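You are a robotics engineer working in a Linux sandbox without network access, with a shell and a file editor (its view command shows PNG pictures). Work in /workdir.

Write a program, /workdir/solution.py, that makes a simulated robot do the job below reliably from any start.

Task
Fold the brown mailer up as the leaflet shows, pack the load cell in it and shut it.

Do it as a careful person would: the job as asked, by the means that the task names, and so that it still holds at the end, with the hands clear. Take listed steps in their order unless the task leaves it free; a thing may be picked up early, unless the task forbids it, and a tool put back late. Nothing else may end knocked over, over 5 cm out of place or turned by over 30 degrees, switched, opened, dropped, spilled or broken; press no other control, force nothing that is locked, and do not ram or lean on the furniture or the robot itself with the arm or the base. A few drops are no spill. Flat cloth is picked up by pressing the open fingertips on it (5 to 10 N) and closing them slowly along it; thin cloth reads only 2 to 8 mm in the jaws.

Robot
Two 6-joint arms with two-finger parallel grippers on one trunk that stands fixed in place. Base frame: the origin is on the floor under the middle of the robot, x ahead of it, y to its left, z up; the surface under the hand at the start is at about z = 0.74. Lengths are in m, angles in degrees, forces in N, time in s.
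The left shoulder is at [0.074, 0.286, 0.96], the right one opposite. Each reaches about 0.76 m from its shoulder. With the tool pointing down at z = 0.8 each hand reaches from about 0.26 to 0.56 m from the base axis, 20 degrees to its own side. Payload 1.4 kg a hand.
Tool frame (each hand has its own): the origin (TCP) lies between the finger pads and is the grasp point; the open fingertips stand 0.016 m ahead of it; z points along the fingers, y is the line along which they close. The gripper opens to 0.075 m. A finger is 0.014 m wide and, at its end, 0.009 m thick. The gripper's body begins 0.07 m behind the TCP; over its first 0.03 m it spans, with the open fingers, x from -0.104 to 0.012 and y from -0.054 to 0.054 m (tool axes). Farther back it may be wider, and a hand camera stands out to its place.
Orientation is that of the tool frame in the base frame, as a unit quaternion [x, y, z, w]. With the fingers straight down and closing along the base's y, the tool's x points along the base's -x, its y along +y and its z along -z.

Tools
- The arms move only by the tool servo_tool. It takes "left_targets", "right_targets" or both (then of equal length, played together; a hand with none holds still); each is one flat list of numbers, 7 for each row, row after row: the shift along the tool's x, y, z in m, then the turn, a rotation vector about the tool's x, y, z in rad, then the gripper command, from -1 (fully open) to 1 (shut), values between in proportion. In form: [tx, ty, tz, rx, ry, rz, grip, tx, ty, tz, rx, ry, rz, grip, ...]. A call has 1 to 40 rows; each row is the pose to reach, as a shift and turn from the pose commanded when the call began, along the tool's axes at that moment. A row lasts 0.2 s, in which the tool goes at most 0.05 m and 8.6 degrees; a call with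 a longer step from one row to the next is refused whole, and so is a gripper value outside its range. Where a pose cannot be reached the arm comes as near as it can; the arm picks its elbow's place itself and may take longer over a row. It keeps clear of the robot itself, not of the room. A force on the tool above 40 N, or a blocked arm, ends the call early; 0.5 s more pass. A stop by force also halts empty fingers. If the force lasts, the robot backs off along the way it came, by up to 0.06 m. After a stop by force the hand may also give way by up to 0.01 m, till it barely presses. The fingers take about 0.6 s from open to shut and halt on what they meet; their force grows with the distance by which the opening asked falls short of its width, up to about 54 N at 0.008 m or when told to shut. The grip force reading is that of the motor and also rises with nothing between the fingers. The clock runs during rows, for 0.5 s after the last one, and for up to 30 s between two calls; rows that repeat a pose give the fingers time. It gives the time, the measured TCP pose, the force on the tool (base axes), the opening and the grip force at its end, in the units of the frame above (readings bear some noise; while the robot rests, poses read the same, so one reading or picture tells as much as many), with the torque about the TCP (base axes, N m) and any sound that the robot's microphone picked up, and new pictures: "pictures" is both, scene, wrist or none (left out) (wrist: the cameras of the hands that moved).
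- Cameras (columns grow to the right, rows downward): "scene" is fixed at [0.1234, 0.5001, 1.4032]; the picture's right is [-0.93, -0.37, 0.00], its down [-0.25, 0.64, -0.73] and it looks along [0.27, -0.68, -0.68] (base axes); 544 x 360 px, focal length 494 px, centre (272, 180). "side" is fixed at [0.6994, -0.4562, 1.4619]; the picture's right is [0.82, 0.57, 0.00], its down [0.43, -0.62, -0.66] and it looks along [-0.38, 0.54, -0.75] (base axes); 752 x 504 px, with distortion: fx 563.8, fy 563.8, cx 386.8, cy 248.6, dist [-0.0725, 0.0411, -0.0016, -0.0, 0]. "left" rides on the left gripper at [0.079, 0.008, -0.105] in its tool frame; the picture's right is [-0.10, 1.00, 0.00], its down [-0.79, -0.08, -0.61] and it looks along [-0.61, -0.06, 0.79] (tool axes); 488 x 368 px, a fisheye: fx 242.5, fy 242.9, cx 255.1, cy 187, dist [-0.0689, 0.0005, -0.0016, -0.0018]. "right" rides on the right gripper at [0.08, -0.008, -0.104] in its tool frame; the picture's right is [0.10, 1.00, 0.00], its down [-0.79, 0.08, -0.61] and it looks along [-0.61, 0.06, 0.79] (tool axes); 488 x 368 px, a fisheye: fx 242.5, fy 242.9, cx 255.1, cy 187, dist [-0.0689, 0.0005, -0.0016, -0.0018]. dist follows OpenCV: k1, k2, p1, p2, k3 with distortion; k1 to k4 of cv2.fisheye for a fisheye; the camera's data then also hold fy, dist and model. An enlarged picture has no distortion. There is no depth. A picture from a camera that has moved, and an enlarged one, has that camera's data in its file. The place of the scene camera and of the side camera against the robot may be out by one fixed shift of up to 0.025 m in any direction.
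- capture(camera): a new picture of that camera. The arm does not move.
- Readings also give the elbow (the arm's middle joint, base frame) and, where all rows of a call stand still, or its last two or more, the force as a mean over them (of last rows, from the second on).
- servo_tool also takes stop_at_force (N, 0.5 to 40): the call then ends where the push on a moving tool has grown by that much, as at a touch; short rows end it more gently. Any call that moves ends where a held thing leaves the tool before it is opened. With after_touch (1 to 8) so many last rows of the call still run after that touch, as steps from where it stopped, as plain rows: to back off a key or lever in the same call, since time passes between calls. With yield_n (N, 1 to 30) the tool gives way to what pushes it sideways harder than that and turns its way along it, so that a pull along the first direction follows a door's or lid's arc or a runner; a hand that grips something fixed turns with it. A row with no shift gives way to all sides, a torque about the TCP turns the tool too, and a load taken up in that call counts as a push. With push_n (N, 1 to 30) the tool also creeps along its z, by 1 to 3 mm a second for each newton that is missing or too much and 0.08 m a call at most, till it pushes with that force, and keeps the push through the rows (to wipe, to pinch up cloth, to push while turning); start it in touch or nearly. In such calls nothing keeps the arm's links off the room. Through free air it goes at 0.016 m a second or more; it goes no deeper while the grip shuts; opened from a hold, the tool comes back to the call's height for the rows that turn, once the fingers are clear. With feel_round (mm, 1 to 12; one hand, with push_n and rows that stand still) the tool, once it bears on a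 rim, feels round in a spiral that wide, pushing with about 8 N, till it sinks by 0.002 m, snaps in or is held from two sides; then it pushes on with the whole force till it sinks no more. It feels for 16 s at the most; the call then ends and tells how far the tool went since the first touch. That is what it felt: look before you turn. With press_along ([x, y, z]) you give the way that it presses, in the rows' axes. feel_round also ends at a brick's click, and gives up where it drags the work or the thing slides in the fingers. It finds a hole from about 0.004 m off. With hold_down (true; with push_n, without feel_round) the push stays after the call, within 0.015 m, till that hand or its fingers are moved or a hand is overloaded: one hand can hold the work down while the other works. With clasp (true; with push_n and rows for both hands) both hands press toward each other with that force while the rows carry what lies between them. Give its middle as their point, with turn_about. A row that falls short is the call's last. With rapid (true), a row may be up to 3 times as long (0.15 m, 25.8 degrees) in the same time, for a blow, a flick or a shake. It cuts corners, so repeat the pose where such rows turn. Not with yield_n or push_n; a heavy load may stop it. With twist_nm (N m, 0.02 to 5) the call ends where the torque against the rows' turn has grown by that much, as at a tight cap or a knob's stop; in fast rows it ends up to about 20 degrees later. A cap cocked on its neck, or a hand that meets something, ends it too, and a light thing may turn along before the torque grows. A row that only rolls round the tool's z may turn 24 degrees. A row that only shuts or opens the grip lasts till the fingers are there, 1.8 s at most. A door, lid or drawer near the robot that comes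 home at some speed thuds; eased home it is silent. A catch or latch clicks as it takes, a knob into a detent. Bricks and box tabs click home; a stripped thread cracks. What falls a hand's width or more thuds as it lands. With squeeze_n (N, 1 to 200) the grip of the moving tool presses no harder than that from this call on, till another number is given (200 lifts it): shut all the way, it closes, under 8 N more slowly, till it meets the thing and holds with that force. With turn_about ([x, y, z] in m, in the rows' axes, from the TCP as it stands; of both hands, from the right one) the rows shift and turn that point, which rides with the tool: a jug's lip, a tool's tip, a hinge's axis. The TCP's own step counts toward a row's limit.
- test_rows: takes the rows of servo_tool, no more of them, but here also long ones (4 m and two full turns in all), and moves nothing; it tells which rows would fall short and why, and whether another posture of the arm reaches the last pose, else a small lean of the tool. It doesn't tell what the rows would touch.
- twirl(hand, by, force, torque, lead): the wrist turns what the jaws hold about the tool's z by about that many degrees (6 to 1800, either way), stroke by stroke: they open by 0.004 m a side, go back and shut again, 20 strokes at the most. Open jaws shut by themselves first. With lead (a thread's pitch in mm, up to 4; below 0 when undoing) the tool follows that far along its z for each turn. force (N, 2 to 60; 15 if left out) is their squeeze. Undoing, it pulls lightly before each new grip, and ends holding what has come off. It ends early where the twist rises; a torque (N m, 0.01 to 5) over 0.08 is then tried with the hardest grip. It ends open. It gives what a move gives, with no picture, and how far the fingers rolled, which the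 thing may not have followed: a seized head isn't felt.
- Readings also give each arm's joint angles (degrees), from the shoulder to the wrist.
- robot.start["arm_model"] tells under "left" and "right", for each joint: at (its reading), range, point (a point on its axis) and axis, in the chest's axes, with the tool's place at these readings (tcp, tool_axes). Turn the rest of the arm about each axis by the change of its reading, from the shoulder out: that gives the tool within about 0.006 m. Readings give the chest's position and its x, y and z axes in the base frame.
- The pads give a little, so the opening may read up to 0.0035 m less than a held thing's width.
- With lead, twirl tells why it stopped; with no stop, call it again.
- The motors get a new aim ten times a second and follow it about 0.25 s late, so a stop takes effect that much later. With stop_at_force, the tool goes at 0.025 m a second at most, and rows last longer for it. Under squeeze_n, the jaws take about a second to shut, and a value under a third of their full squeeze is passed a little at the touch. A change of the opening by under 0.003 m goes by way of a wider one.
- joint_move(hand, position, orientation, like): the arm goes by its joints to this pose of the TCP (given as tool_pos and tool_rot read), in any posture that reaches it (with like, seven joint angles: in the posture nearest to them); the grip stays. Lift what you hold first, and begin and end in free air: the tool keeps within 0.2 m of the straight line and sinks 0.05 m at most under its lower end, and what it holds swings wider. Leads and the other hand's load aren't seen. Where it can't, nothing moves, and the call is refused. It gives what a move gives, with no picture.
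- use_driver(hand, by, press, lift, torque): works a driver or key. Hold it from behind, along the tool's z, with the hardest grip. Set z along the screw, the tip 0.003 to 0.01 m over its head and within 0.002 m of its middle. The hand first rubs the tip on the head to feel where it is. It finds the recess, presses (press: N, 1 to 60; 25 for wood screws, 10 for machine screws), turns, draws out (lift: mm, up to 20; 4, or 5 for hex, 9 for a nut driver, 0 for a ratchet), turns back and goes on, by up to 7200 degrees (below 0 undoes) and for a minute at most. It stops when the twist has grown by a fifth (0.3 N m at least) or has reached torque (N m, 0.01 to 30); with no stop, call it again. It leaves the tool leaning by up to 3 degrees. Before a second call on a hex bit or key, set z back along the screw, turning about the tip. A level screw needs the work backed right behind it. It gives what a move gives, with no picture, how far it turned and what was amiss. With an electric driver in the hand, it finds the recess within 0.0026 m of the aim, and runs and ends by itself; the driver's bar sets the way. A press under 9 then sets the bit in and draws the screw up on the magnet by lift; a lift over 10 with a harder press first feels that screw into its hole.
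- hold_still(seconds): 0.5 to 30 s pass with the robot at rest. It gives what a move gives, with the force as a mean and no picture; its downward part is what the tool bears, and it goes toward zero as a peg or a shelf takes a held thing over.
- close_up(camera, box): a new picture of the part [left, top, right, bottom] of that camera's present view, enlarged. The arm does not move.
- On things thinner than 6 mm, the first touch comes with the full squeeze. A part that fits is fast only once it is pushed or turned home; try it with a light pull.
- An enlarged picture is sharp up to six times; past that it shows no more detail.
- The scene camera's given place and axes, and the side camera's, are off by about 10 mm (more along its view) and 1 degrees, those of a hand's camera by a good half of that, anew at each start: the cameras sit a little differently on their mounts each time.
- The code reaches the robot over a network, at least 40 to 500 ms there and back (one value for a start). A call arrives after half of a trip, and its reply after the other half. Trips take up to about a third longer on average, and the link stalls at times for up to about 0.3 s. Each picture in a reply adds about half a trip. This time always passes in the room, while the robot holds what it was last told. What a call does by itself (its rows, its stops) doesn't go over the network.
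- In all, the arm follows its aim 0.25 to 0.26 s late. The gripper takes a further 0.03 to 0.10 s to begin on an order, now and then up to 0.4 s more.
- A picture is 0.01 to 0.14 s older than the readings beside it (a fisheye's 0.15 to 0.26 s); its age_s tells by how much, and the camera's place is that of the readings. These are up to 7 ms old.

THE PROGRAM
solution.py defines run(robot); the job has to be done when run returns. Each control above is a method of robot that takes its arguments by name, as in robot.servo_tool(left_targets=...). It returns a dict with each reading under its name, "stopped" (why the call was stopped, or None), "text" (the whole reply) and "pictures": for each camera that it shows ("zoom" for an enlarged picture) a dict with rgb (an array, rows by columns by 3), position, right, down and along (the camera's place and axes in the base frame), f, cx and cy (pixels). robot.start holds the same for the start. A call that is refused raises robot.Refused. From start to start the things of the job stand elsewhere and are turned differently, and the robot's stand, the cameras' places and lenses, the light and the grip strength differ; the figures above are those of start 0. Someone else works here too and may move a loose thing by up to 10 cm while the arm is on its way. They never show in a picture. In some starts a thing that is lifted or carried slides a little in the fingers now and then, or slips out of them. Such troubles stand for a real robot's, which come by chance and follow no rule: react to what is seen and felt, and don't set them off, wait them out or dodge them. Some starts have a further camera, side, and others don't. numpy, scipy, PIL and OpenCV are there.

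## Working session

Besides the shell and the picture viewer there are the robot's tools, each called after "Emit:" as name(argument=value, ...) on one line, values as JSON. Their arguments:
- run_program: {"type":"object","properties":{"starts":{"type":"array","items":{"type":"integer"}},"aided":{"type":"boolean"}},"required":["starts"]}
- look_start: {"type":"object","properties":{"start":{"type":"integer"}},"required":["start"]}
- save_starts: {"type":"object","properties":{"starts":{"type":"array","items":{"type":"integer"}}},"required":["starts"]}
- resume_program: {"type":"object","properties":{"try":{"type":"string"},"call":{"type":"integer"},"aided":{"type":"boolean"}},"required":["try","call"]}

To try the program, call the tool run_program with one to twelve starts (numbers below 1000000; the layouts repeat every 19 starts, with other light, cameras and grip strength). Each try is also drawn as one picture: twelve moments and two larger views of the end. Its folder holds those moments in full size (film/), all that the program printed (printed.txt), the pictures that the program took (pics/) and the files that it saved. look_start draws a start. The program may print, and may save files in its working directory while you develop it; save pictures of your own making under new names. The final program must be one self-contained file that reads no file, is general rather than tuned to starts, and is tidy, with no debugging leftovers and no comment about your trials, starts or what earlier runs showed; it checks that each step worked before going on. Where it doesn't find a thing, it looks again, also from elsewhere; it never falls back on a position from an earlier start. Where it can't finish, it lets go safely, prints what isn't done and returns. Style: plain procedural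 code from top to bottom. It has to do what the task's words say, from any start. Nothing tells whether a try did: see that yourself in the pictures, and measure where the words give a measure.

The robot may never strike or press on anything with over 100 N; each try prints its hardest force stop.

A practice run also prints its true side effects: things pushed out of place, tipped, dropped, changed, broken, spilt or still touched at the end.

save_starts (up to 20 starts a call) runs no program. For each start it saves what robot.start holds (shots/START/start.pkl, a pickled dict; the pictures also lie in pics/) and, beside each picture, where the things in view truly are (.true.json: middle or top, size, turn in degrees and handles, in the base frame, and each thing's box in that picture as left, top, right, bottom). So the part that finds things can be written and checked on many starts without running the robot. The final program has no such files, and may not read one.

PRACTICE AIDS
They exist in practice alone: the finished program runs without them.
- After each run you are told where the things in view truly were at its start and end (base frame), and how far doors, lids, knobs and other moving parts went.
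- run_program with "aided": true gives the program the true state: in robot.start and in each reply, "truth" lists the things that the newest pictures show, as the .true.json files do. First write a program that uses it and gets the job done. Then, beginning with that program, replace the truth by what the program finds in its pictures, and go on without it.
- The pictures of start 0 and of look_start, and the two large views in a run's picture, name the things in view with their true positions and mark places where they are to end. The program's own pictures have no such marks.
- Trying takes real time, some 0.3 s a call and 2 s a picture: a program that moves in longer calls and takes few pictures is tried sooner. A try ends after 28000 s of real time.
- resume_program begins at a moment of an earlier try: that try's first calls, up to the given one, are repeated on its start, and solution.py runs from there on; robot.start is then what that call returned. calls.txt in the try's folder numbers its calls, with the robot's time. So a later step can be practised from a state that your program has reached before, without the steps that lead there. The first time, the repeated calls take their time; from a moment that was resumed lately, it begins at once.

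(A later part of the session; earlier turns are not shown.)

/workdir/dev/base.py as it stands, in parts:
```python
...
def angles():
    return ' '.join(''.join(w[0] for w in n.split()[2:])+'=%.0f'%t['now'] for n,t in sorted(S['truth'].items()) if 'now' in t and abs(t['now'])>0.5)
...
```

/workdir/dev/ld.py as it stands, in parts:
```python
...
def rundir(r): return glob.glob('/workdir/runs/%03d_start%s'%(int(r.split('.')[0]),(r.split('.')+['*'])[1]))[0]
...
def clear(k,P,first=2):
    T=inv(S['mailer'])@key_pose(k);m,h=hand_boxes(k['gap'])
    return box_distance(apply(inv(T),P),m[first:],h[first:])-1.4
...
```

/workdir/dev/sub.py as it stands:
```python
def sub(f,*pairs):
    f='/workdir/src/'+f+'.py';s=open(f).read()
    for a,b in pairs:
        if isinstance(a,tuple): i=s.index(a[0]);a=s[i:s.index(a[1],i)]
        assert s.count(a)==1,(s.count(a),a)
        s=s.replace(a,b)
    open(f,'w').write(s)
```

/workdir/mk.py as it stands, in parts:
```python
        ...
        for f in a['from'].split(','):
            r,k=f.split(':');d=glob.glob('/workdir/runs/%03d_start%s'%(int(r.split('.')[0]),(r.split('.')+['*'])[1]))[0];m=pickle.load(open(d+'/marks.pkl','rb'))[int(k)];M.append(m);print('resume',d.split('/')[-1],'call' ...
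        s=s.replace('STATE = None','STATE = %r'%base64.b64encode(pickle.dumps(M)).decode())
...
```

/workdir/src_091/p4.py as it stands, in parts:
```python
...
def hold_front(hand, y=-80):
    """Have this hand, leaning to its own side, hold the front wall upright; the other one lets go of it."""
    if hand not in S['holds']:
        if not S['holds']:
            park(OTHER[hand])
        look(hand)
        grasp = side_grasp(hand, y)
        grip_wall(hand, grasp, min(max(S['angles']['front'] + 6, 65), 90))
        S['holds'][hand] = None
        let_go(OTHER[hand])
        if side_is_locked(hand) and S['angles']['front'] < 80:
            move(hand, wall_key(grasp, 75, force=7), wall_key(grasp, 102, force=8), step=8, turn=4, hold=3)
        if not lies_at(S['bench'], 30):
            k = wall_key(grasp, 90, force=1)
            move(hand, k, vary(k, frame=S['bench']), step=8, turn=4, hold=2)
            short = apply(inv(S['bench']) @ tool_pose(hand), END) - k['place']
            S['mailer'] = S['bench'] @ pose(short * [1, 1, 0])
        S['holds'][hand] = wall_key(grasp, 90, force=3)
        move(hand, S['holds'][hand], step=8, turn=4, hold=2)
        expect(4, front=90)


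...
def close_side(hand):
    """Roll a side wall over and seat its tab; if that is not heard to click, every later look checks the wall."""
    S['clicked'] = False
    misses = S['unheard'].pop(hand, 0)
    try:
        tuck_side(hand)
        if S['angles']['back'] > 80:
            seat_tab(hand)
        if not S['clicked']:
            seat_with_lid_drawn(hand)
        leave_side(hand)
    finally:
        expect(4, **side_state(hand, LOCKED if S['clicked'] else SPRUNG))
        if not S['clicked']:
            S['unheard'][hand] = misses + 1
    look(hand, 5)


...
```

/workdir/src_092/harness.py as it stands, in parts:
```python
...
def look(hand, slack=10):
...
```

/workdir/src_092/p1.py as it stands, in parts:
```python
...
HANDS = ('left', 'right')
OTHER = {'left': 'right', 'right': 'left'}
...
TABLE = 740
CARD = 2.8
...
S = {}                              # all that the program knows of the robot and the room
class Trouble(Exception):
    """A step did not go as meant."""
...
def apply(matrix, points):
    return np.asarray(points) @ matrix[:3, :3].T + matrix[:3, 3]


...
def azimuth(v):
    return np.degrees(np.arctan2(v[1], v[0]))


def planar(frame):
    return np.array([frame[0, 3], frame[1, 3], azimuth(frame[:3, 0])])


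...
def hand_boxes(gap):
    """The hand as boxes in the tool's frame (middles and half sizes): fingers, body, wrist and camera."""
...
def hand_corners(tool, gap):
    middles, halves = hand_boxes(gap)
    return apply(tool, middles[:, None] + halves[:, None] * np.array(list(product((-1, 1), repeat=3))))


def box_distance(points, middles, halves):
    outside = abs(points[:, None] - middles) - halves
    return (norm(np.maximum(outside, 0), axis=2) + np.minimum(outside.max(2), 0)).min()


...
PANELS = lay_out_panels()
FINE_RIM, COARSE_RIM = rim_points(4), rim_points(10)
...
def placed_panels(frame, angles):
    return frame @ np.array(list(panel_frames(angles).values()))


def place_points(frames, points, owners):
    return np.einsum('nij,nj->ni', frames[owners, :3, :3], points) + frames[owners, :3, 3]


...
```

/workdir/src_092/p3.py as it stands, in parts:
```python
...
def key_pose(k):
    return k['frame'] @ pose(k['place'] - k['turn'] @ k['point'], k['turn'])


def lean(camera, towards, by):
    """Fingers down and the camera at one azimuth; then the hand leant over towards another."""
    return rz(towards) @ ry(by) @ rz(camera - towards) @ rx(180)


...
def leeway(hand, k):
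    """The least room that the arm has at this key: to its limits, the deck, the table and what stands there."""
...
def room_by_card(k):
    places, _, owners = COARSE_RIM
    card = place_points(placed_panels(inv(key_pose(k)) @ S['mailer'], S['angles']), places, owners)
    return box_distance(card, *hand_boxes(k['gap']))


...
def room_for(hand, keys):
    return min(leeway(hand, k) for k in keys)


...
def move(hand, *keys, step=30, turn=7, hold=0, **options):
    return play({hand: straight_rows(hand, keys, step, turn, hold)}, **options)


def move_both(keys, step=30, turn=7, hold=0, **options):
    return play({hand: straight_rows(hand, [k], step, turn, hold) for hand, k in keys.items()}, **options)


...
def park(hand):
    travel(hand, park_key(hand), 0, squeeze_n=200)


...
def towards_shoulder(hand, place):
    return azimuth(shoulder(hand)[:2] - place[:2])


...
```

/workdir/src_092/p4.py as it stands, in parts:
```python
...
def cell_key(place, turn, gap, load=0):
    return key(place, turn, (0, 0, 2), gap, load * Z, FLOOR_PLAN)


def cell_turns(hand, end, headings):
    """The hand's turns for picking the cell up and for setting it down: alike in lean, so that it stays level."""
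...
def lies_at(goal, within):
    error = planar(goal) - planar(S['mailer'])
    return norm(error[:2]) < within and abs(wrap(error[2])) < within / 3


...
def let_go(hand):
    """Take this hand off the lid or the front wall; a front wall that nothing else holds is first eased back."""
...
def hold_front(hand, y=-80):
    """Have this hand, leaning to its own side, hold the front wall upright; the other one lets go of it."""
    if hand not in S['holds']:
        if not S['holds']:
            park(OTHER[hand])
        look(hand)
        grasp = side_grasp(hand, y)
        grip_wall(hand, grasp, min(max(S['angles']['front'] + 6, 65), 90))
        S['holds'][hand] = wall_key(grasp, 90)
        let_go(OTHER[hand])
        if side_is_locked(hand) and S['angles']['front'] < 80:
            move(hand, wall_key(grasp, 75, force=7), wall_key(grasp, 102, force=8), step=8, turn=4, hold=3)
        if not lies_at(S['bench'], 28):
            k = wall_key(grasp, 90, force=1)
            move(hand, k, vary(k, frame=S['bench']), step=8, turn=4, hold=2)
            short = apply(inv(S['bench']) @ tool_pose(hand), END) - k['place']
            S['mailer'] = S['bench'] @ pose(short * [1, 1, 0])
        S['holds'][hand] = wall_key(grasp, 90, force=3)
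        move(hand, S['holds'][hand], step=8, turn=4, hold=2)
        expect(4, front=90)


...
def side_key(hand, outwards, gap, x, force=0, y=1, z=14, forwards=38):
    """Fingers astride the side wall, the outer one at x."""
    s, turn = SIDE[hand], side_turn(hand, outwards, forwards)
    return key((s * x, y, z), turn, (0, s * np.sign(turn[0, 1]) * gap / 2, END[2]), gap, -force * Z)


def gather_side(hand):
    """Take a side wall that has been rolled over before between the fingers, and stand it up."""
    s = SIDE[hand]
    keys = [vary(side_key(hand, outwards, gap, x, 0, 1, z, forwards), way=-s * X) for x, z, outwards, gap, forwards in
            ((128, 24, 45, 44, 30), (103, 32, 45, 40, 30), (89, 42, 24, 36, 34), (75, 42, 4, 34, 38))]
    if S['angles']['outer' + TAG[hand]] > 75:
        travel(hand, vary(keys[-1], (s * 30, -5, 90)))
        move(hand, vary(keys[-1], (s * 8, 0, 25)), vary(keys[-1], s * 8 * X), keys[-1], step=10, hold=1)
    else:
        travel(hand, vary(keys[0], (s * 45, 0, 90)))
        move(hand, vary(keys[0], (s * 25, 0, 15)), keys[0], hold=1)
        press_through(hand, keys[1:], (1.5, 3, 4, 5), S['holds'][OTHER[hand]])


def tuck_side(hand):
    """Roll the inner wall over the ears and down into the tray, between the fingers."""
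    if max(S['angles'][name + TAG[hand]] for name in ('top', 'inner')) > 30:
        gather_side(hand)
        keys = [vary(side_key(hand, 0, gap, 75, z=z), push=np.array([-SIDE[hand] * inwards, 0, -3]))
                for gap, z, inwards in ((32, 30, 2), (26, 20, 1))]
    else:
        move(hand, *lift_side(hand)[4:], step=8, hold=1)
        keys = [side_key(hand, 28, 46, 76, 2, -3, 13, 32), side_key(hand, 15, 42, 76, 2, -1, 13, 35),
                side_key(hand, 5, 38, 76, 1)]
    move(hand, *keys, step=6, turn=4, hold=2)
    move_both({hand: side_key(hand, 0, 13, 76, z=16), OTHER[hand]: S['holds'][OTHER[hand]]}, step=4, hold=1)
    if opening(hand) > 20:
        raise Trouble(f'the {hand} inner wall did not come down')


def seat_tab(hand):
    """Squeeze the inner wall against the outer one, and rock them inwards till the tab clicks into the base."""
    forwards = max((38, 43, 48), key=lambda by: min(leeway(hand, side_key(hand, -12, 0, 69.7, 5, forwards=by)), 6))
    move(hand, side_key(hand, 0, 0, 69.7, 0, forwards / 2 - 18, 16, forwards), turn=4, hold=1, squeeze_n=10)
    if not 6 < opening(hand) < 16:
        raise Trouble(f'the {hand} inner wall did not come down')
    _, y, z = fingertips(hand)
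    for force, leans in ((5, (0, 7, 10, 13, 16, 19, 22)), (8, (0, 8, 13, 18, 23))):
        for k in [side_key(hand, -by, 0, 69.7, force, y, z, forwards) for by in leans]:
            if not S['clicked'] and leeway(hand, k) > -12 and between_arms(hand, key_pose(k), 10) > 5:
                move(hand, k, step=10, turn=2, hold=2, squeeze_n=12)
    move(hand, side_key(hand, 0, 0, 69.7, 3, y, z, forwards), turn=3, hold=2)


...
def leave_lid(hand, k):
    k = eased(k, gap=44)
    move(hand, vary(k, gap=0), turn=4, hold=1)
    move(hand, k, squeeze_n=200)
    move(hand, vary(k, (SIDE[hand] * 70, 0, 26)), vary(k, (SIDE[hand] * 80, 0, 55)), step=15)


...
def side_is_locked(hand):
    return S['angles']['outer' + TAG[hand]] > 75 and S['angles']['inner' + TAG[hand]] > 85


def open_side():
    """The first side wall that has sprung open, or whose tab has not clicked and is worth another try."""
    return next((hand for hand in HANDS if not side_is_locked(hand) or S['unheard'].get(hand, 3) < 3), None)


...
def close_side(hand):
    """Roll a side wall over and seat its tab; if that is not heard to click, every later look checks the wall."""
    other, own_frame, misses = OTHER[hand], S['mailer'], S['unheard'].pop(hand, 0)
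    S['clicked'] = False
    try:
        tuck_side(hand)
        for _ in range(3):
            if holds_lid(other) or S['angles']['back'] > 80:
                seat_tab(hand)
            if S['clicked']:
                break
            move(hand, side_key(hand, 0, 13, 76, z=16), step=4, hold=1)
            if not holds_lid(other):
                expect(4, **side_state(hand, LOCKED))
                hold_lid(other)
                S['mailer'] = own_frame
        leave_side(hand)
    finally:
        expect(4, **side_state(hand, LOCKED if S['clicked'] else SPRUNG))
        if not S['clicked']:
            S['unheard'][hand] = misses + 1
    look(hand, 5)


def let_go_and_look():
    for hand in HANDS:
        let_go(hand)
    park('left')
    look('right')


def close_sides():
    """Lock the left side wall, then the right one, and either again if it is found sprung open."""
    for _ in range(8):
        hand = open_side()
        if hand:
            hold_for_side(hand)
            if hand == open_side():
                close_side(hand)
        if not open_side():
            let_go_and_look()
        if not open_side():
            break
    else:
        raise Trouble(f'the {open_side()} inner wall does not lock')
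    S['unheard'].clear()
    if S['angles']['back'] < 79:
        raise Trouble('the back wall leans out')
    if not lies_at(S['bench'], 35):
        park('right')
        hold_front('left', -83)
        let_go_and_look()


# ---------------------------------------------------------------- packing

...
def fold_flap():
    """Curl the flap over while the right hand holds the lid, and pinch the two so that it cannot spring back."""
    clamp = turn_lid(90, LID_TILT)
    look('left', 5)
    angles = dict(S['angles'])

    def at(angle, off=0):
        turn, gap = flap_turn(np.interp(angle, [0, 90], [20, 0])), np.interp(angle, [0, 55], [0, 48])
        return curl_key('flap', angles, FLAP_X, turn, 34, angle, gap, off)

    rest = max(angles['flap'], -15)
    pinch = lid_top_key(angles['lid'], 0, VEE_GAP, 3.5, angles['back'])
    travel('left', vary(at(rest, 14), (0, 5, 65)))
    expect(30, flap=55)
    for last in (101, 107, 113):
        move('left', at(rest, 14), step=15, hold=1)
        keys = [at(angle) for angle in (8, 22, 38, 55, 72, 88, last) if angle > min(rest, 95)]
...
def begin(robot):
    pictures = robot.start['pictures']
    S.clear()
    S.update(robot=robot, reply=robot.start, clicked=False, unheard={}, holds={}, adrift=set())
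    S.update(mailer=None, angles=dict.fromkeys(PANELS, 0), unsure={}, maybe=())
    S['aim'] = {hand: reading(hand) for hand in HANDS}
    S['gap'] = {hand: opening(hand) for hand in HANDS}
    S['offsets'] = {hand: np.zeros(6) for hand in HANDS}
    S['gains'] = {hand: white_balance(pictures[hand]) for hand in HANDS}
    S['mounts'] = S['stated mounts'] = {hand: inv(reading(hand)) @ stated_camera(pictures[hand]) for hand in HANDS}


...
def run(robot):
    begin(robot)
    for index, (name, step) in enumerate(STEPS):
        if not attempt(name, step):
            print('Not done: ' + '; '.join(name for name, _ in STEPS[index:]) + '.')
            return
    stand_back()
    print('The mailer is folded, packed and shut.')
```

View /tmp/s.jpg

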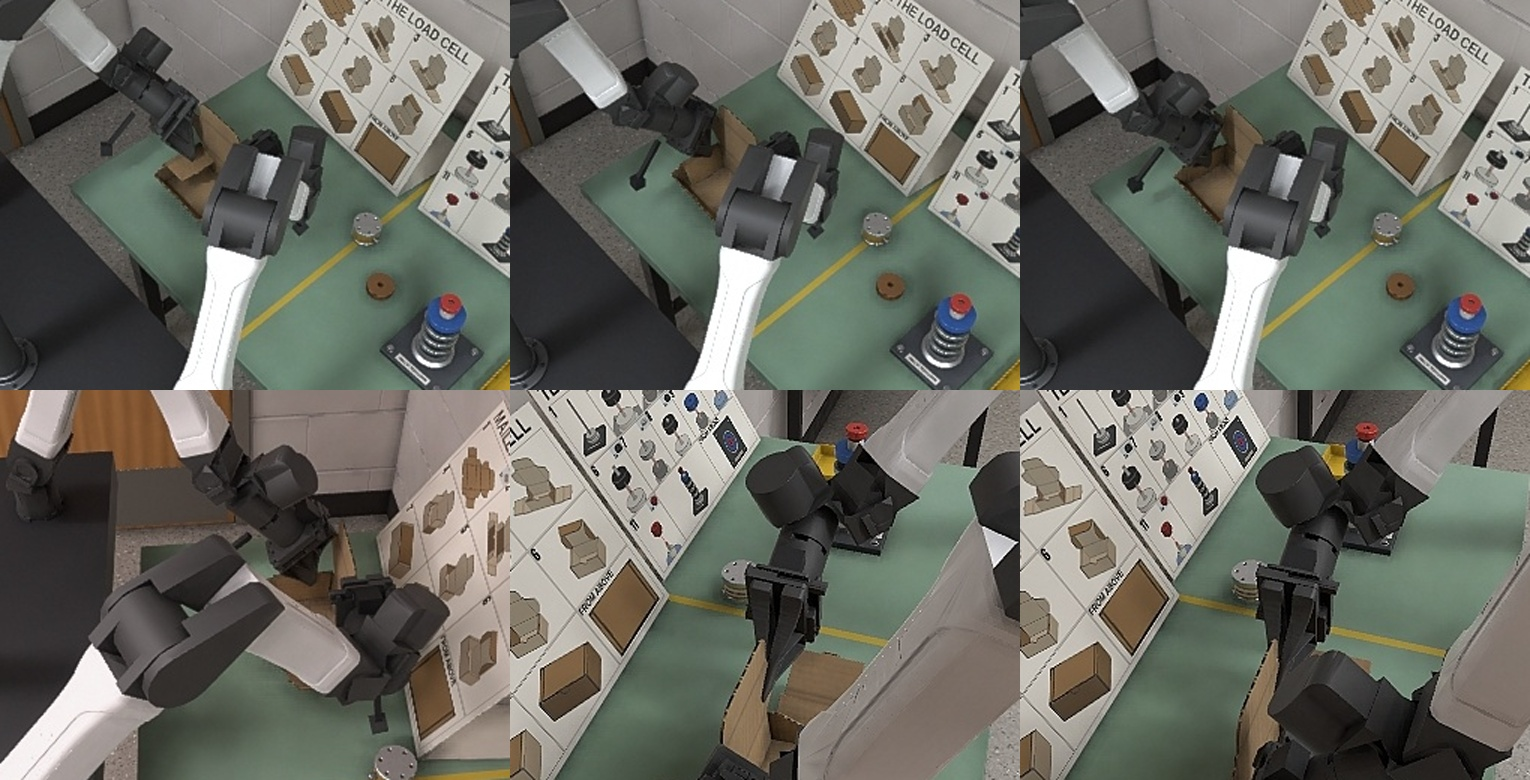

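```bash
cd /workdir; for r in 092_start72 092_start66 092_start70 092_start74 092_start61; do echo -n "$r: "; grep -E '^(==|>>)| look ' runs/$r/out.txt | sed -n '/== 10/,$p' | awk '/^==/{printf "[%s] ",$2; next} /^>>/{printf "TROUBLE "; next} {printf "%s%s%s,%s,%s ",$1,$3,$4,$5,$6} END {print ""}' | cut -c1-520; done
cp src_091/p4.py src/p4.py; cat > /tmp/e2.py <<'E'
exec(open('dev/sub.py').read())
sub('p4',
("        if not lies_at(S['bench'], 30):\n","        if not lies_at(S['bench'], 28):\n"),
('''def gather_side(hand):''','''def tucked_key(hand):
    """The inner wall nearly upright: its tab rides on the base, which lifts the wall's top clear of the ears."""
    return side_key(hand, 0, 13.4, 76, z=16)


def gather_side(hand):'''),
("move_both({hand: side_key(hand, 0, 13, 76, z=16), OTHER","move_both({hand: tucked_key(hand), OTHER"),
("""    move(hand, side_key(hand, 0, 13, 76, z=16), step=4, hold=1)
    let_go(other)""","""    move(hand, tucked_key(hand), step=4, hold=1)
    let_go(other)"""),
("""    seat_tab(hand)
    leave_lid(other, keys[2])
""","""    seat_tab(hand)
    for _ in range(3):
        if not S['clicked']:
            move(hand, tucked_key(hand), step=4, hold=1)
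            seat_tab(hand)
    leave_lid(other, keys[2])
"""),
("        if S['angles']['back'] > 80:\n","        if S['angles']['back'] > (80 if side_is_locked(OTHER[hand]) else 85):\n"),
(('def close_sides():','# ---------------------------------------------------------------- packing'),'''def let_go_and_look():
    for hand in HANDS:
        let_go(hand)
    park('left')
    look('right')


def close_sides():
    """Lock the left side wall, then the right one, and either again if it is found sprung open."""
    for _ in range(8):
        hand = open_side()
        if hand:
            hold_front(OTHER[hand], -83 if side_is_locked(OTHER[hand]) else -80)
            look(hand, 5)
            if hand == open_side():
                close_side(hand)
        if not open_side():
            let_go_and_look()
        if not open_side():
            break
    else:
        raise Trouble(f'the {open_side()} inner wall does not lock')
    S['unheard'].clear()
    if not lies_at(S['bench'], 36):
        hold_front('left', -83)
        let_go_and_look()


'''),
("""    angles = dict(S['angles'])

    def at(angle, off=0):
        turn, gap = flap_turn""","""    angles = dict(S['angles'])
    S['back upright'] = angles['back'] > 82

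    def at(angle, off=0):
        turn, gap = flap_turn"""),
("S.update(mailer=None, angles=dict.fromkeys(PANELS, 0), unsure={}, maybe=())\n","S.update(mailer=None, angles=dict.fromkeys(PANELS, 0), unsure={}, maybe=())\n    S['back upright'] = True\n"),
("    print('The mailer is folded, packed and shut.')","    print('The mailer is folded, packed and shut.' if S['back upright'] else 'Not done: the back wall leans out.')"))
E
python3 /tmp/e2.py; diff src_091/p4.py src/p4.py | grep -c '^[<>]'; python3 mk.py budget=330; timeout 300 python3 dev/dry2.py 3 | cut -c1-400
```

```text
092_start72: [10] 246r[448,181,-88] 257l[446,180,-88] 351l[447,176,-88] 353l[446,176,-88] 365r[418,183,-90] 389l[421,182,-89] 418r[424,187,-90] 424r[425,181,-90] [11] 426r[425,182,-90] 440r[438,180,-81] [12] 445l[437,178,-81] 452r[436,180,-81] 472l[432,176,-82] 493l[431,176,-82] 496l[429,167,-85] 528l[423,161,-92] [13] 530l[424,161,-92] 
092_start66: [10] 249r[433,44,-89] 260l[432,46,-88] TROUBLE 314r[438,36,-98] 325l[435,38,-97] 359l[440,34,-97] 361l[440,34,-97] 372r[449,32,-99] 404l[445,36,-97] 429r[449,35,-98] 435r[450,33,-98] 439l[447,36,-97] 451r[427,36,-90] [11] 453r[428,35,-90] 467r[428,35,-90] [12] 472l[426,37,-89] 479r[427,36,-90] 498l[424,37,-91] 519l[423,38,-91] 522l[424,36,-94] 560l[431,36,-95] [13] 562l[430,38,-96] 
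092_start70: [10] 255r[431,183,-87] 266l[430,181,-87] 300l[434,180,-87] 302l[434,180,-87] 313r[442,184,-88] 345l[441,185,-87] 370r[444,187,-87] 376r[447,184,-87] [11] 378r[444,184,-87] 392r[458,180,-81] [12] 397l[458,179,-82] 404r[457,182,-81] 425l[454,175,-82] 447l[452,175,-82] 450l[450,168,-84] 482l[445,164,-88] [13] 484l[445,163,-88] 
092_start74: [10] 224r[424,219,-88] 235l[420,217,-88] 270l[424,215,-88] 272l[425,215,-88] 283r[438,216,-88] 317l[435,217,-88] 344r[441,220,-89] 350r[443,216,-88] 354l[441,213,-88] 367r[413,209,-89] [11] 369r[414,209,-89] 383r[414,208,-89] [12] 388l[412,206,-88] 395r[413,209,-89] 414l[409,204,-89] 435l[406,204,-89] 438l[406,199,-92] 472l[410,191,-96] [13] 474l[410,189,-96] 
092_start61: [10] 261r[429,148,-89] 272l[429,148,-89] 365l[425,143,-89] 367l[424,143,-89] 378r[432,144,-90] 402l[433,144,-89] 431r[437,149,-90] 437r[435,146,-90] [11] 439r[432,146,-90] 453r[434,144,-90] [12] 458l[433,145,-90] 465r[432,146,-90] 484l[430,143,-92] 506l[428,144,-92] 509l[426,138,-95] 541l[435,136,-97] [13] 543l[435,135,-97] 
43
3 [415. 110. -89.] 318 calls 2307 rows 40s cell wedgel(15, 0, 0) lev lev gripl0/88 gripr0/61 gripr0/63 gripl0/63 cell
     neck=6(r:shut_lid/leave_wing:[782]) card=2(r:pack_cell/carry_cell:[74])
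```

```bash
cd /workdir; cat dev/fw.py | head -30; python3 dev/fw.py 92.72:426:440:r | cut -c1-150;  python3 dev/fw.py 92.70:378:392:r | cut -c1-150; python3 dev/fw.py 92.74:369:383:r | cut -c1-150; grep -E "disc|look" runs/092_start72/out.txt | awk '$1>=424 && $1<=445' | cut -c1-120; grep -E "disc|look" runs/092_start70/out.txt | awk '$1>=376 && $1<=397' | cut -c1-120
```

```text
import sys,glob,pickle
exec(open('/workdir/dev/ld.py').read())
for spec in sys.argv[1:]:
    r,a,b,*H=spec.split(':');LOG=pickle.load(open(rundir(r)+'/log.pkl','rb'));print('##',r)
    for i,e in enumerate(LOG[:-1]):
        if not int(a)<=e[0]<=int(b) or 'left_tool_pos' not in e[2] or e[1][-1] in('snapshot','park','set_aim','stand_back'): continue
        S.update(e[4]);S['reply']=e[2];aim=LOG[i+1][3]
        h={'l':'left','r':'right'}[H[0]] if H else min(HANDS,key=lambda h:reading(h)[2,3])
        q=inverse(h,reading(h))[0];tau=STIFFNESS*np.radians(inverse(h,aim[h])[0]-q);J=jacobian(h,q,END);W=np.diag(1/np.sqrt(STIFFNESS))
        F=S['mailer'][:3,:3].T@np.linalg.lstsq(W@J.T,W@tau,rcond=None)[0]
        T=inv(S['mailer'])@tool_pose(h);g=opening(h);tips=apply(T,[[0,-g/2-4,17.5],[0,g/2+4,17.5]]);tips=tips[tips[:,1].argsort()]
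        print(e[0],e[1][-1][:6],h[0],*tips,'g%.1f'%g,'Fest',F,'read',S['mailer'][:3,:3].T@np.array(e[2][h+'_wrist_force']),*(['q',q] if len(H)>1 else []),'STOP' if e[2]['stopped'] else '')
## 92.72
429 pick_c r [220. 156. 106.] [296. 188. 106.] g74.8 Fest [ 0. -1.  1.] read [-2.  3.  0.] 
430 pick_c r [219. 159.  79.] [295. 191.  79.] g74.8 Fest [-0.  1. -1.] read [ 0. -0. -0.] 
432 pick_c r [221. 156.  15.] [297. 188.  15.] g74.8 Fest [-0.  1. -2.] read [-1. -0.  0.] 
433 pick_c r [232. 160.  13.] [286. 183.  13.] g50.7 Fest [-0.  0. -1.] read [ 1. -3.  1.] 
434 carry_ r [132.  -9.  35.] [183.  20.  35.] g50.7 Fest [ 1. -2.  5.] read [-0. -1. -4.] 
435 carry_ r [-38.  -0.  42.] [13. 29. 41.] g50.7 Fest [-1.  1.  1.] read [11. -6. -0.] 
436 carry_ r [-35.  -1.  21.] [16. 28. 21.] g50.7 Fest [-0.  1. -1.] read [ 7. -6.  2.] 
437 carry_ r [-41.  -5.  22.] [20. 31. 21.] g62.7 Fest [-0.  1. -1.] read [-2.  1. -0.] 
438 carry_ r [-27. -18. 106.] [ 34.  18. 106.] g62.7 Fest [ 1. -1.  1.] read [ 0.  0. -2.] 
## 92.70
381 pick_c r [341. 124. 106.] [258. 135. 106.] g75.0 Fest [-0. -0.  1.] read [-0.  2.  0.] 
382 pick_c r [339. 127.  77.] [256. 137.  78.] g75.0 Fest [-0.  1. -1.] read [-1.  0.  0.] 
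384 pick_c r [337. 127.  15.] [255. 137.  15.] g75.0 Fest [-0.  1. -1.] read [-1. -0.  1.] 
385 pick_c r [325. 129.  14.] [266. 136.  14.] g50.9 Fest [-0.  1. -1.] read [-0. -0.  1.] 
386 carry_ r [133. -11.  36.] [184.  18.  36.] g50.9 Fest [ 0. -0.  3.] read [-1.  1. -3.] 
387 carry_ r [-37.   3.  43.] [14. 32. 42.] g50.9 Fest [-1.  1.  1.] read [-0. -1. -3.] 
388 carry_ r [-35.  -0.  23.] [16. 29. 23.] g50.9 Fest [-0.  1. -2.] read [ 3. -3.  1.] 
389 carry_ r [-41.  -4.  24.] [21. 32. 23.] g63.1 Fest [-0.  1. -2.] read [ 1. -1.  0.] 
390 carry_ r [-26. -18. 106.] [ 36.  18. 107.] g63.1 Fest [ 0. -1.  1.] read [-9.  8. -0.] 
## 92.74
372 pick_c r [338. 156. 112.] [265. 195. 112.] g75.1 Fest [-0.  0.  0.] read [ 1.  1. -1.] 
373 pick_c r [337. 157.  79.] [264. 197.  79.] g75.1 Fest [-0.  1. -1.] read [ 0. -0.  1.] 
375 pick_c r [335. 158.  18.] [262. 197.  18.] g75.1 Fest [-0.  1. -2.] read [0. 0. 1.] 
376 pick_c r [326. 162.  16.] [274. 191.  16.] g51.4 Fest [-0.  1. -1.] read [ 0. -0.  1.] 
377 carry_ r [131.  -1.  37.] [188.  14.  37.] g51.4 Fest [ 1. -1.  4.] read [ 0.  2. -2.] 
378 carry_ r [-38.  11.  44.] [20. 26. 43.] g51.4 Fest [-1.  1.  1.] read [-2.  1. -1.] 
379 carry_ r [-34.   7.  22.] [23. 23. 22.] g51.4 Fest [-1.  1. -2.] read [ 2. -2.  0.] 
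380 carry_ r [-40.   6.  23.] [29. 24. 22.] g63.2 Fest [-1.  1. -2.] read [-1.  0.  1.] 
381 carry_ r [-32. -12. 107.] [ 37.   6. 107.] g63.2 Fest [ 0. -0.  1.] read [-2.  2. -3.] 
  424 look r [425 181 -90] [-5.9 11.4  1.6] front=78/78 back=85/85 q 0.99
  426 look r [425 182 -90] [-5.7 12.2  1.7] front=77/78 back=85/85 q 0.99
  428 disc True [ 1. -2.] 0.92 [-6.9 10.8]
  431 disc True [-2. -1.] 0.84 [-8.9  9.8]
  440 look r [438 180 -81] [-5.8 12.3  1.7] front=76/78 back=85/84 q 0.95
  442 disc True [8. 4.] 1.04 [-13.8  15.8]
  445 look l [437 178 -81] [-7.3  9.7  2.1] front=77/78 back=87/84 q 0.92
  376 look r [447 184 -87] [1.4 9.4 1. ] front=79/79 back=88/89 q 0.96
  378 look r [444 184 -87] [-1.6  9.1  1.1] front=79/79 back=89/89 q 0.99
  380 disc True [ 0. -3.] 1.01 [5. 1.]
  383 disc True [0. 2.] 1.16 [5. 3.]
  392 look r [458 180 -81] [-0.1  8.4  1.8] front=80/79 back=82/85 q 0.98
  394 disc True [3. 4.] 1.14 [ 2.3 11.9]
  397 look l [458 179 -82] [-0.1  7.3  1.4] front=79/79 back=85/85 q 0.94
```

```bash
cd /workdir; cat dev/ld.py; cat > /tmp/r.py <<'E'
exec(open('/workdir/dev/ld.py').read())
import pickle
for r in ('92.72','92.70','92.74','92.61'):
    M=pickle.load(open(rundir(r)+'/marks.pkl','rb'));S.clear();S.update(M[11][0])
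    route = apply(S['mailer'], [(165, -10, 20), (135, -10, 72), (0, -4, 72), (0, 4, 55), (0, 4, CARD)])-TABLE*Z+23*Z
    pick,drop=cell_turns('right',route[-1],planar(S['mailer'])[2] + np.array([-90, -75, -60, -45, -30]))
    R=S['mailer'][:3,:3].T@drop
    print(r,'az',round(azimuth(-R[:2,2])),'by',round(np.degrees(np.arccos(-R[2,2]))),{k:round(S['angles'][k]) for k in('back','lid','flap','wingR')})
    for name,pts in (('now',[(165,-10,20),(135,-10,72),(100,-8,72),(70,-7,72),(35,-5,72),(0,-4,72),(0,4,55),(0,4,35),(0,4,14),(0,4,2)]),('new',[(165,-25,20),(135,-28,72),(100,-28,72),(70,-28,72),(35,-20,72),(0,-10,72),(0,2,55),(0,2,35),(0,2,14),(0,2,2)])):
        ks=[cell_key(p-TABLE*Z+23*Z,drop,52) for p in apply(S['mailer'],pts)]
        def lidroom(k):
            places,_,owners=COARSE_RIM;names=list(PANELS);m=np.isin(owners,[names.index(n) for n in('lid','flap','wingR','wingL','back')])
            card=place_points(placed_panels(inv(key_pose(k))@S['mailer'],S['angles']),places[m],owners[m]);c=apply(inv(S['mailer']),hand_corners(key_pose(k),52).reshape(-1,3))
            return round(box_distance(card,*hand_boxes(52))),round(c[:,1].max())
        print(' ',name,[lidroom(k) for k in ks],[round(leeway('right',k)) for k in ks])
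E
python3 /tmp/r.py
```

```text
import sys,glob,pickle,copy
for f in 'p1 p2 p3 p4'.split(): exec(compile(open(f'/workdir/src/{f}.py').read(),f,'exec'))
np.set_printoptions(suppress=True,linewidth=200,precision=0)
def rundir(r): return glob.glob('/workdir/runs/%03d_start%s'%(int(r.split('.')[0]),(r.split('.')+['*'])[1]))[0]
def fake(dx=0,dy=0):
    S.clear();S.update(angles=dict.fromkeys(PANELS,0),unsure={},holds={},offsets={h:np.zeros(6) for h in HANDS},area=dict(near=160+dx,far=620+dx,left=222+dy,tape=-250+dy));S['mailer']=on_table(415,max(S['area']['tape']+260,40),-89)
def card_points(angles,skip=()):
    P=[];F=panel_frames(angles)
    for i,(n,(_,_,_,o)) in enumerate(PANELS.items()):
        if n in skip: continue
        g=np.mgrid[-200:200:6,-100:230:6].reshape(2,-1).T
        ins=STENCILS[i][(g[:,1]+150)*2,(g[:,0]+200)*2]>0
        pts=np.r_[np.c_[g[ins],np.zeros(ins.sum())],FINE_RIM[0][FINE_RIM[2]==i]]
        P.append(apply(F[n],pts))
    return np.vstack(P)
def clear(k,P,first=2):
    T=inv(S['mailer'])@key_pose(k);m,h=hand_boxes(k['gap'])
    return box_distance(apply(inv(T),P),m[first:],h[first:])-1.4
def load_view(run,n):
    d=rundir(run);LOG=pickle.load(open(d+'/log.pkl','rb'));LK=pickle.load(open(d+'/looks.pkl','rb'))
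    l=[x for x in LK if x[0]<=n][-1];S.clear();S.update({'maybe':(),'unheard':{},**copy.deepcopy(l[3])})
    r=[e for e in LOG if e[0]==n][0][2];S['reply']=[e[2] for e in LOG if e[0]<=n and 'left_tool_pos' in e[2]][-1];pic=dict(r['pictures'][l[1]]);pic['rgb']=cv2.imdecode(np.frombuffer(pic['rgb'],np.uint8),1)
    return make_view(l[1],pic),pic['rgb'],l
def draw(view, rgb, frame, angles):
    im = (255 * (rgb[..., ::-1] / 255.) ** .75).astype(np.uint8).copy()
    F = placed_panels(inv(camera_pose(view)) @ frame, angles); P = place_points(F, FINE_RIM[0], FINE_RIM[2])
    for u in project(view['lens'], P[first_hit(F, P, [0]) > .97]) * 16: cv2.circle(im, tuple(np.int32(u).tolist()), 10, (0, 0, 255), -1, cv2.LINE_AA, 4)
    return im
def log_view(LOG,n,hand=None):
    e=[e for e in LOG if e[0]==n][0];hand=hand or list(e[2]['pictures'])[0]
    S['reply']=[x[2] for x in LOG if x[0]<=n and 'left_tool_pos' in x[2]][-1];pic=dict(e[2]['pictures'][hand]);pic['rgb']=cv2.imdecode(np.frombuffer(pic['rgb'],np.uint8),1)
    return make_view(hand,pic),pic['rgb']
def bgr(rgb): return (255*(rgb[...,::-1]/255.)**.75).astype(np.uint8)
def g3(a): return np.dstack([np.uint8(np.clip(a,0,1)*255)]*3)
92.72 az -60 by 38 {'back': 85, 'lid': 6, 'flap': 0, 'wingR': 0}
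  now [(41, 61), (45, 61), (30, 63), (19, 64), (-1, 66), (-1, 67), (-4, 75), (-10, 75), (-7, 75), (-6, 75)] [55, 54, 56, 57, 60, 61, 69, 69, 58, 46]
  new [(51, 46), (59, 43), (46, 43), (32, 43), (9, 51), (3, 61), (-5, 73), (-9, 73), (-8, 73), (-5, 73)] [40, 36, 36, 36, 45, 55, 67, 67, 58, 46]
92.70 az -60 by 38 {'back': 88, 'lid': 1, 'flap': 0, 'wingR': 0}
  now [(40, 61), (45, 61), (29, 63), (18, 64), (-1, 66), (-1, 67), (-4, 75), (-9, 75), (-7, 75), (-6, 75)] [64, 88, 88, 88, 88, 75, 66, 78, 58, 46]
  new [(50, 46), (59, 43), (46, 43), (32, 43), (9, 51), (3, 61), (-5, 73), (-8, 73), (-8, 73), (-5, 73)] [64, 70, 68, 67, 73, 81, 72, 79, 58, 46]
92.74 az -75 by 45 {'back': 88, 'lid': 0, 'flap': 0, 'wingR': 0}
  now [(42, 42), (49, 42), (36, 44), (30, 45), (17, 47), (12, 48), (1, 56), (3, 56), (0, 56), (-3, 56)] [45, 31, 32, 33, 34, 35, 43, 46, 40, 28]
  new [(56, 27), (64, 24), (54, 24), (50, 24), (31, 32), (17, 42), (2, 54), (4, 54), (1, 54), (-2, 54)] [35, 13, 12, 12, 19, 29, 41, 44, 40, 28]
92.61 az -90 by 45 {'back': 84, 'lid': 6, 'flap': 0, 'wingR': 0}
  now [(36, 31), (43, 31), (27, 33), (25, 34), (23, 36), (22, 37), (8, 45), (7, 45), (9, 45), (6, 45)] [46, 49, 51, 52, 55, 56, 64, 61, 40, 28]
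  new [(49, 16), (58, 13), (45, 13), (43, 13), (37, 21), (28, 31), (9, 43), (8, 43), (10, 43), (7, 43)] [46, 31, 31, 31, 40, 50, 62, 61, 40, 28]
```

```bash
cd /workdir; cat > /tmp/r.py <<'E'
exec(open('/workdir/dev/ld.py').read())
import pickle
for r in ('92.72','92.70','92.74','92.61','92.66'):
    M=pickle.load(open(rundir(r)+'/marks.pkl','rb'));S.clear();S.update(M[11][0]);print(r,planar(S['mailer']),S['cell'])
    end = apply(S['mailer'], (0, 4, CARD))-TABLE*Z+23*Z;start=np.r_[S['cell'],23]
    def room(place, turn):
        keys = [cell_key(place + up * Z, turn, 66) for up in (0, 50, 100)]
        return round(room_for('right', keys)),round(min([room_by_card(k) + 12 for k in keys[1:]])),round(apply(inv(S['mailer']),hand_corners(key_pose(keys[0]),52).reshape(-1,3))[:,1].max())
    for by in (30,38,45,52,58):
        pk=max(min(room(start,lean(a,a,by))[:2]) for a in towards_shoulder('right', start) + np.array([0, 25, -25, 50, -50, 80, -80]))
        print('  by',by,'pick',pk,[(h,room(end,lean(h+planar(S['mailer'])[2],h+planar(S['mailer'])[2],by))) for h in (-90,-82,-75,-68,-60)])
E
python3 /tmp/r.py
```

```text
92.72 [425. 181. -90.] [587. -79.]
  by 30 pick 22 [(-90, (-195, 9, 71)), (-82, (-149, 3, 77)), (-75, (-114, 6, 81)), (-68, (-85, 4, 85)), (-60, (-59, 3, 87))]
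  by 38 pick 38 [(-90, (-97, 5, 58)), (-82, (-34, 3, 64)), (-75, (6, 6, 68)), (-68, (46, 9, 72)), (-60, (46, 10, 75))]
  by 45 pick 26 [(-90, (-15, 17, 45)), (-82, (29, 12, 51)), (-75, (29, 8, 56)), (-68, (29, 6, 60)), (-60, (29, 4, 64))]
  by 52 pick 8 [(-90, (11, 29, 32)), (-82, (11, 25, 38)), (-75, (11, 20, 44)), (-68, (11, 15, 48)), (-60, (11, 12, 53))]
  by 58 pick -7 [(-90, (-4, 39, 20)), (-82, (-4, 35, 27)), (-75, (-4, 30, 32)), (-68, (-4, 25, 37)), (-60, (-4, 19, 42))]
92.70 [447. 184. -87.] [ 582. -103.]
  by 30 pick 41 [(-90, (-245, 9, 71)), (-82, (-202, 3, 77)), (-75, (-171, 6, 81)), (-68, (-145, 4, 85)), (-60, (-123, 3, 87))]
  by 38 pick 44 [(-90, (-134, 5, 58)), (-82, (-75, 3, 64)), (-75, (-33, 5, 68)), (-68, (-8, 9, 72)), (-60, (22, 9, 75))]
  by 45 pick 26 [(-90, (-41, 17, 45)), (-82, (21, 13, 51)), (-75, (29, 9, 56)), (-68, (29, 6, 60)), (-60, (29, 4, 64))]
  by 52 pick 8 [(-90, (11, 30, 32)), (-82, (11, 25, 38)), (-75, (11, 20, 44)), (-68, (11, 16, 48)), (-60, (11, 12, 53))]
  by 58 pick -7 [(-90, (-4, 37, 20)), (-82, (-4, 36, 27)), (-75, (-4, 31, 32)), (-68, (-4, 26, 37)), (-60, (-4, 19, 42))]
92.74 [413. 209. -89.] [584. -82.]
  by 30 pick 19 [(-90, (-276, 8, 71)), (-82, (-228, 4, 77)), (-75, (-192, 7, 81)), (-68, (-161, 5, 85)), (-60, (-134, 4, 87))]
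  by 38 pick 30 [(-90, (-178, 6, 58)), (-82, (-112, 2, 64)), (-75, (-63, 4, 68)), (-68, (-22, 8, 72)), (-60, (5, 9, 75))]
  by 45 pick 26 [(-90, (-97, 18, 45)), (-82, (-16, 14, 51)), (-75, (29, 10, 56)), (-68, (29, 7, 60)), (-60, (29, 5, 64))]
  by 52 pick 8 [(-90, (-18, 31, 32)), (-82, (11, 26, 38)), (-75, (11, 22, 44)), (-68, (11, 17, 48)), (-60, (11, 13, 53))]
  by 58 pick -7 [(-90, (-4, 39, 20)), (-82, (-4, 36, 27)), (-75, (-4, 32, 32)), (-68, (-4, 27, 37)), (-60, (-4, 20, 42))]
92.61 [435. 146. -90.] [ 592. -121.]
  by 30 pick 50 [(-90, (-75, 8, 71)), (-82, (-33, 5, 77)), (-75, (-9, 7, 81)), (-68, (16, 5, 85)), (-60, (39, 5, 87))]
  by 38 pick 44 [(-90, (17, 7, 58)), (-82, (46, 3, 64)), (-75, (46, 4, 68)), (-68, (46, 7, 72)), (-60, (46, 8, 75))]
  by 45 pick 26 [(-90, (29, 19, 45)), (-82, (29, 15, 51)), (-75, (29, 10, 56)), (-68, (29, 8, 60)), (-60, (29, 5, 64))]
  by 52 pick 8 [(-90, (11, 32, 32)), (-82, (11, 27, 38)), (-75, (11, 22, 44)), (-68, (11, 17, 48)), (-60, (11, 13, 53))]
  by 58 pick -7 [(-90, (-4, 39, 20)), (-82, (-4, 38, 27)), (-75, (-4, 33, 32)), (-68, (-4, 27, 37)), (-60, (-4, 21, 42))]
92.66 [427.  36. -90.] [ 500. -241.]
  by 30 pick 17 [(-90, (58, 8, 71)), (-82, (57, 4, 77)), (-75, (59, 7, 81)), (-68, (63, 5, 85)), (-60, (66, 5, 87))]
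  by 38 pick 33 [(-90, (46, 7, 58)), (-82, (46, 3, 64)), (-75, (46, 4, 68)), (-68, (46, 7, 72)), (-60, (46, 8, 75))]
  by 45 pick 26 [(-90, (29, 19, 45)), (-82, (29, 15, 51)), (-75, (29, 10, 56)), (-68, (29, 8, 60)), (-60, (29, 6, 64))]
  by 52 pick 8 [(-90, (11, 32, 32)), (-82, (11, 27, 38)), (-75, (11, 22, 44)), (-68, (11, 17, 48)), (-60, (11, 14, 53))]
  by 58 pick -7 [(-90, (-4, 34, 20)), (-82, (-4, 36, 27)), (-75, (-4, 33, 32)), (-68, (-4, 27, 37)), (-60, (-4, 21, 42))]
```

```bash
cd /workdir; sed -i 's/np.array(\[-90, -75, -60, -45, -30\])/np.array([-90, -82, -75, -60, -45])/' src/p4.py; grep -n "\-82, -75" src/p4.py; cp -r src src_093; python3 mk.py budget=400
```

```text
708:        carry_cell('right', route - TABLE * Z, planar(S['mailer'])[2] + np.array([-90, -82, -75, -60, -45]))
```

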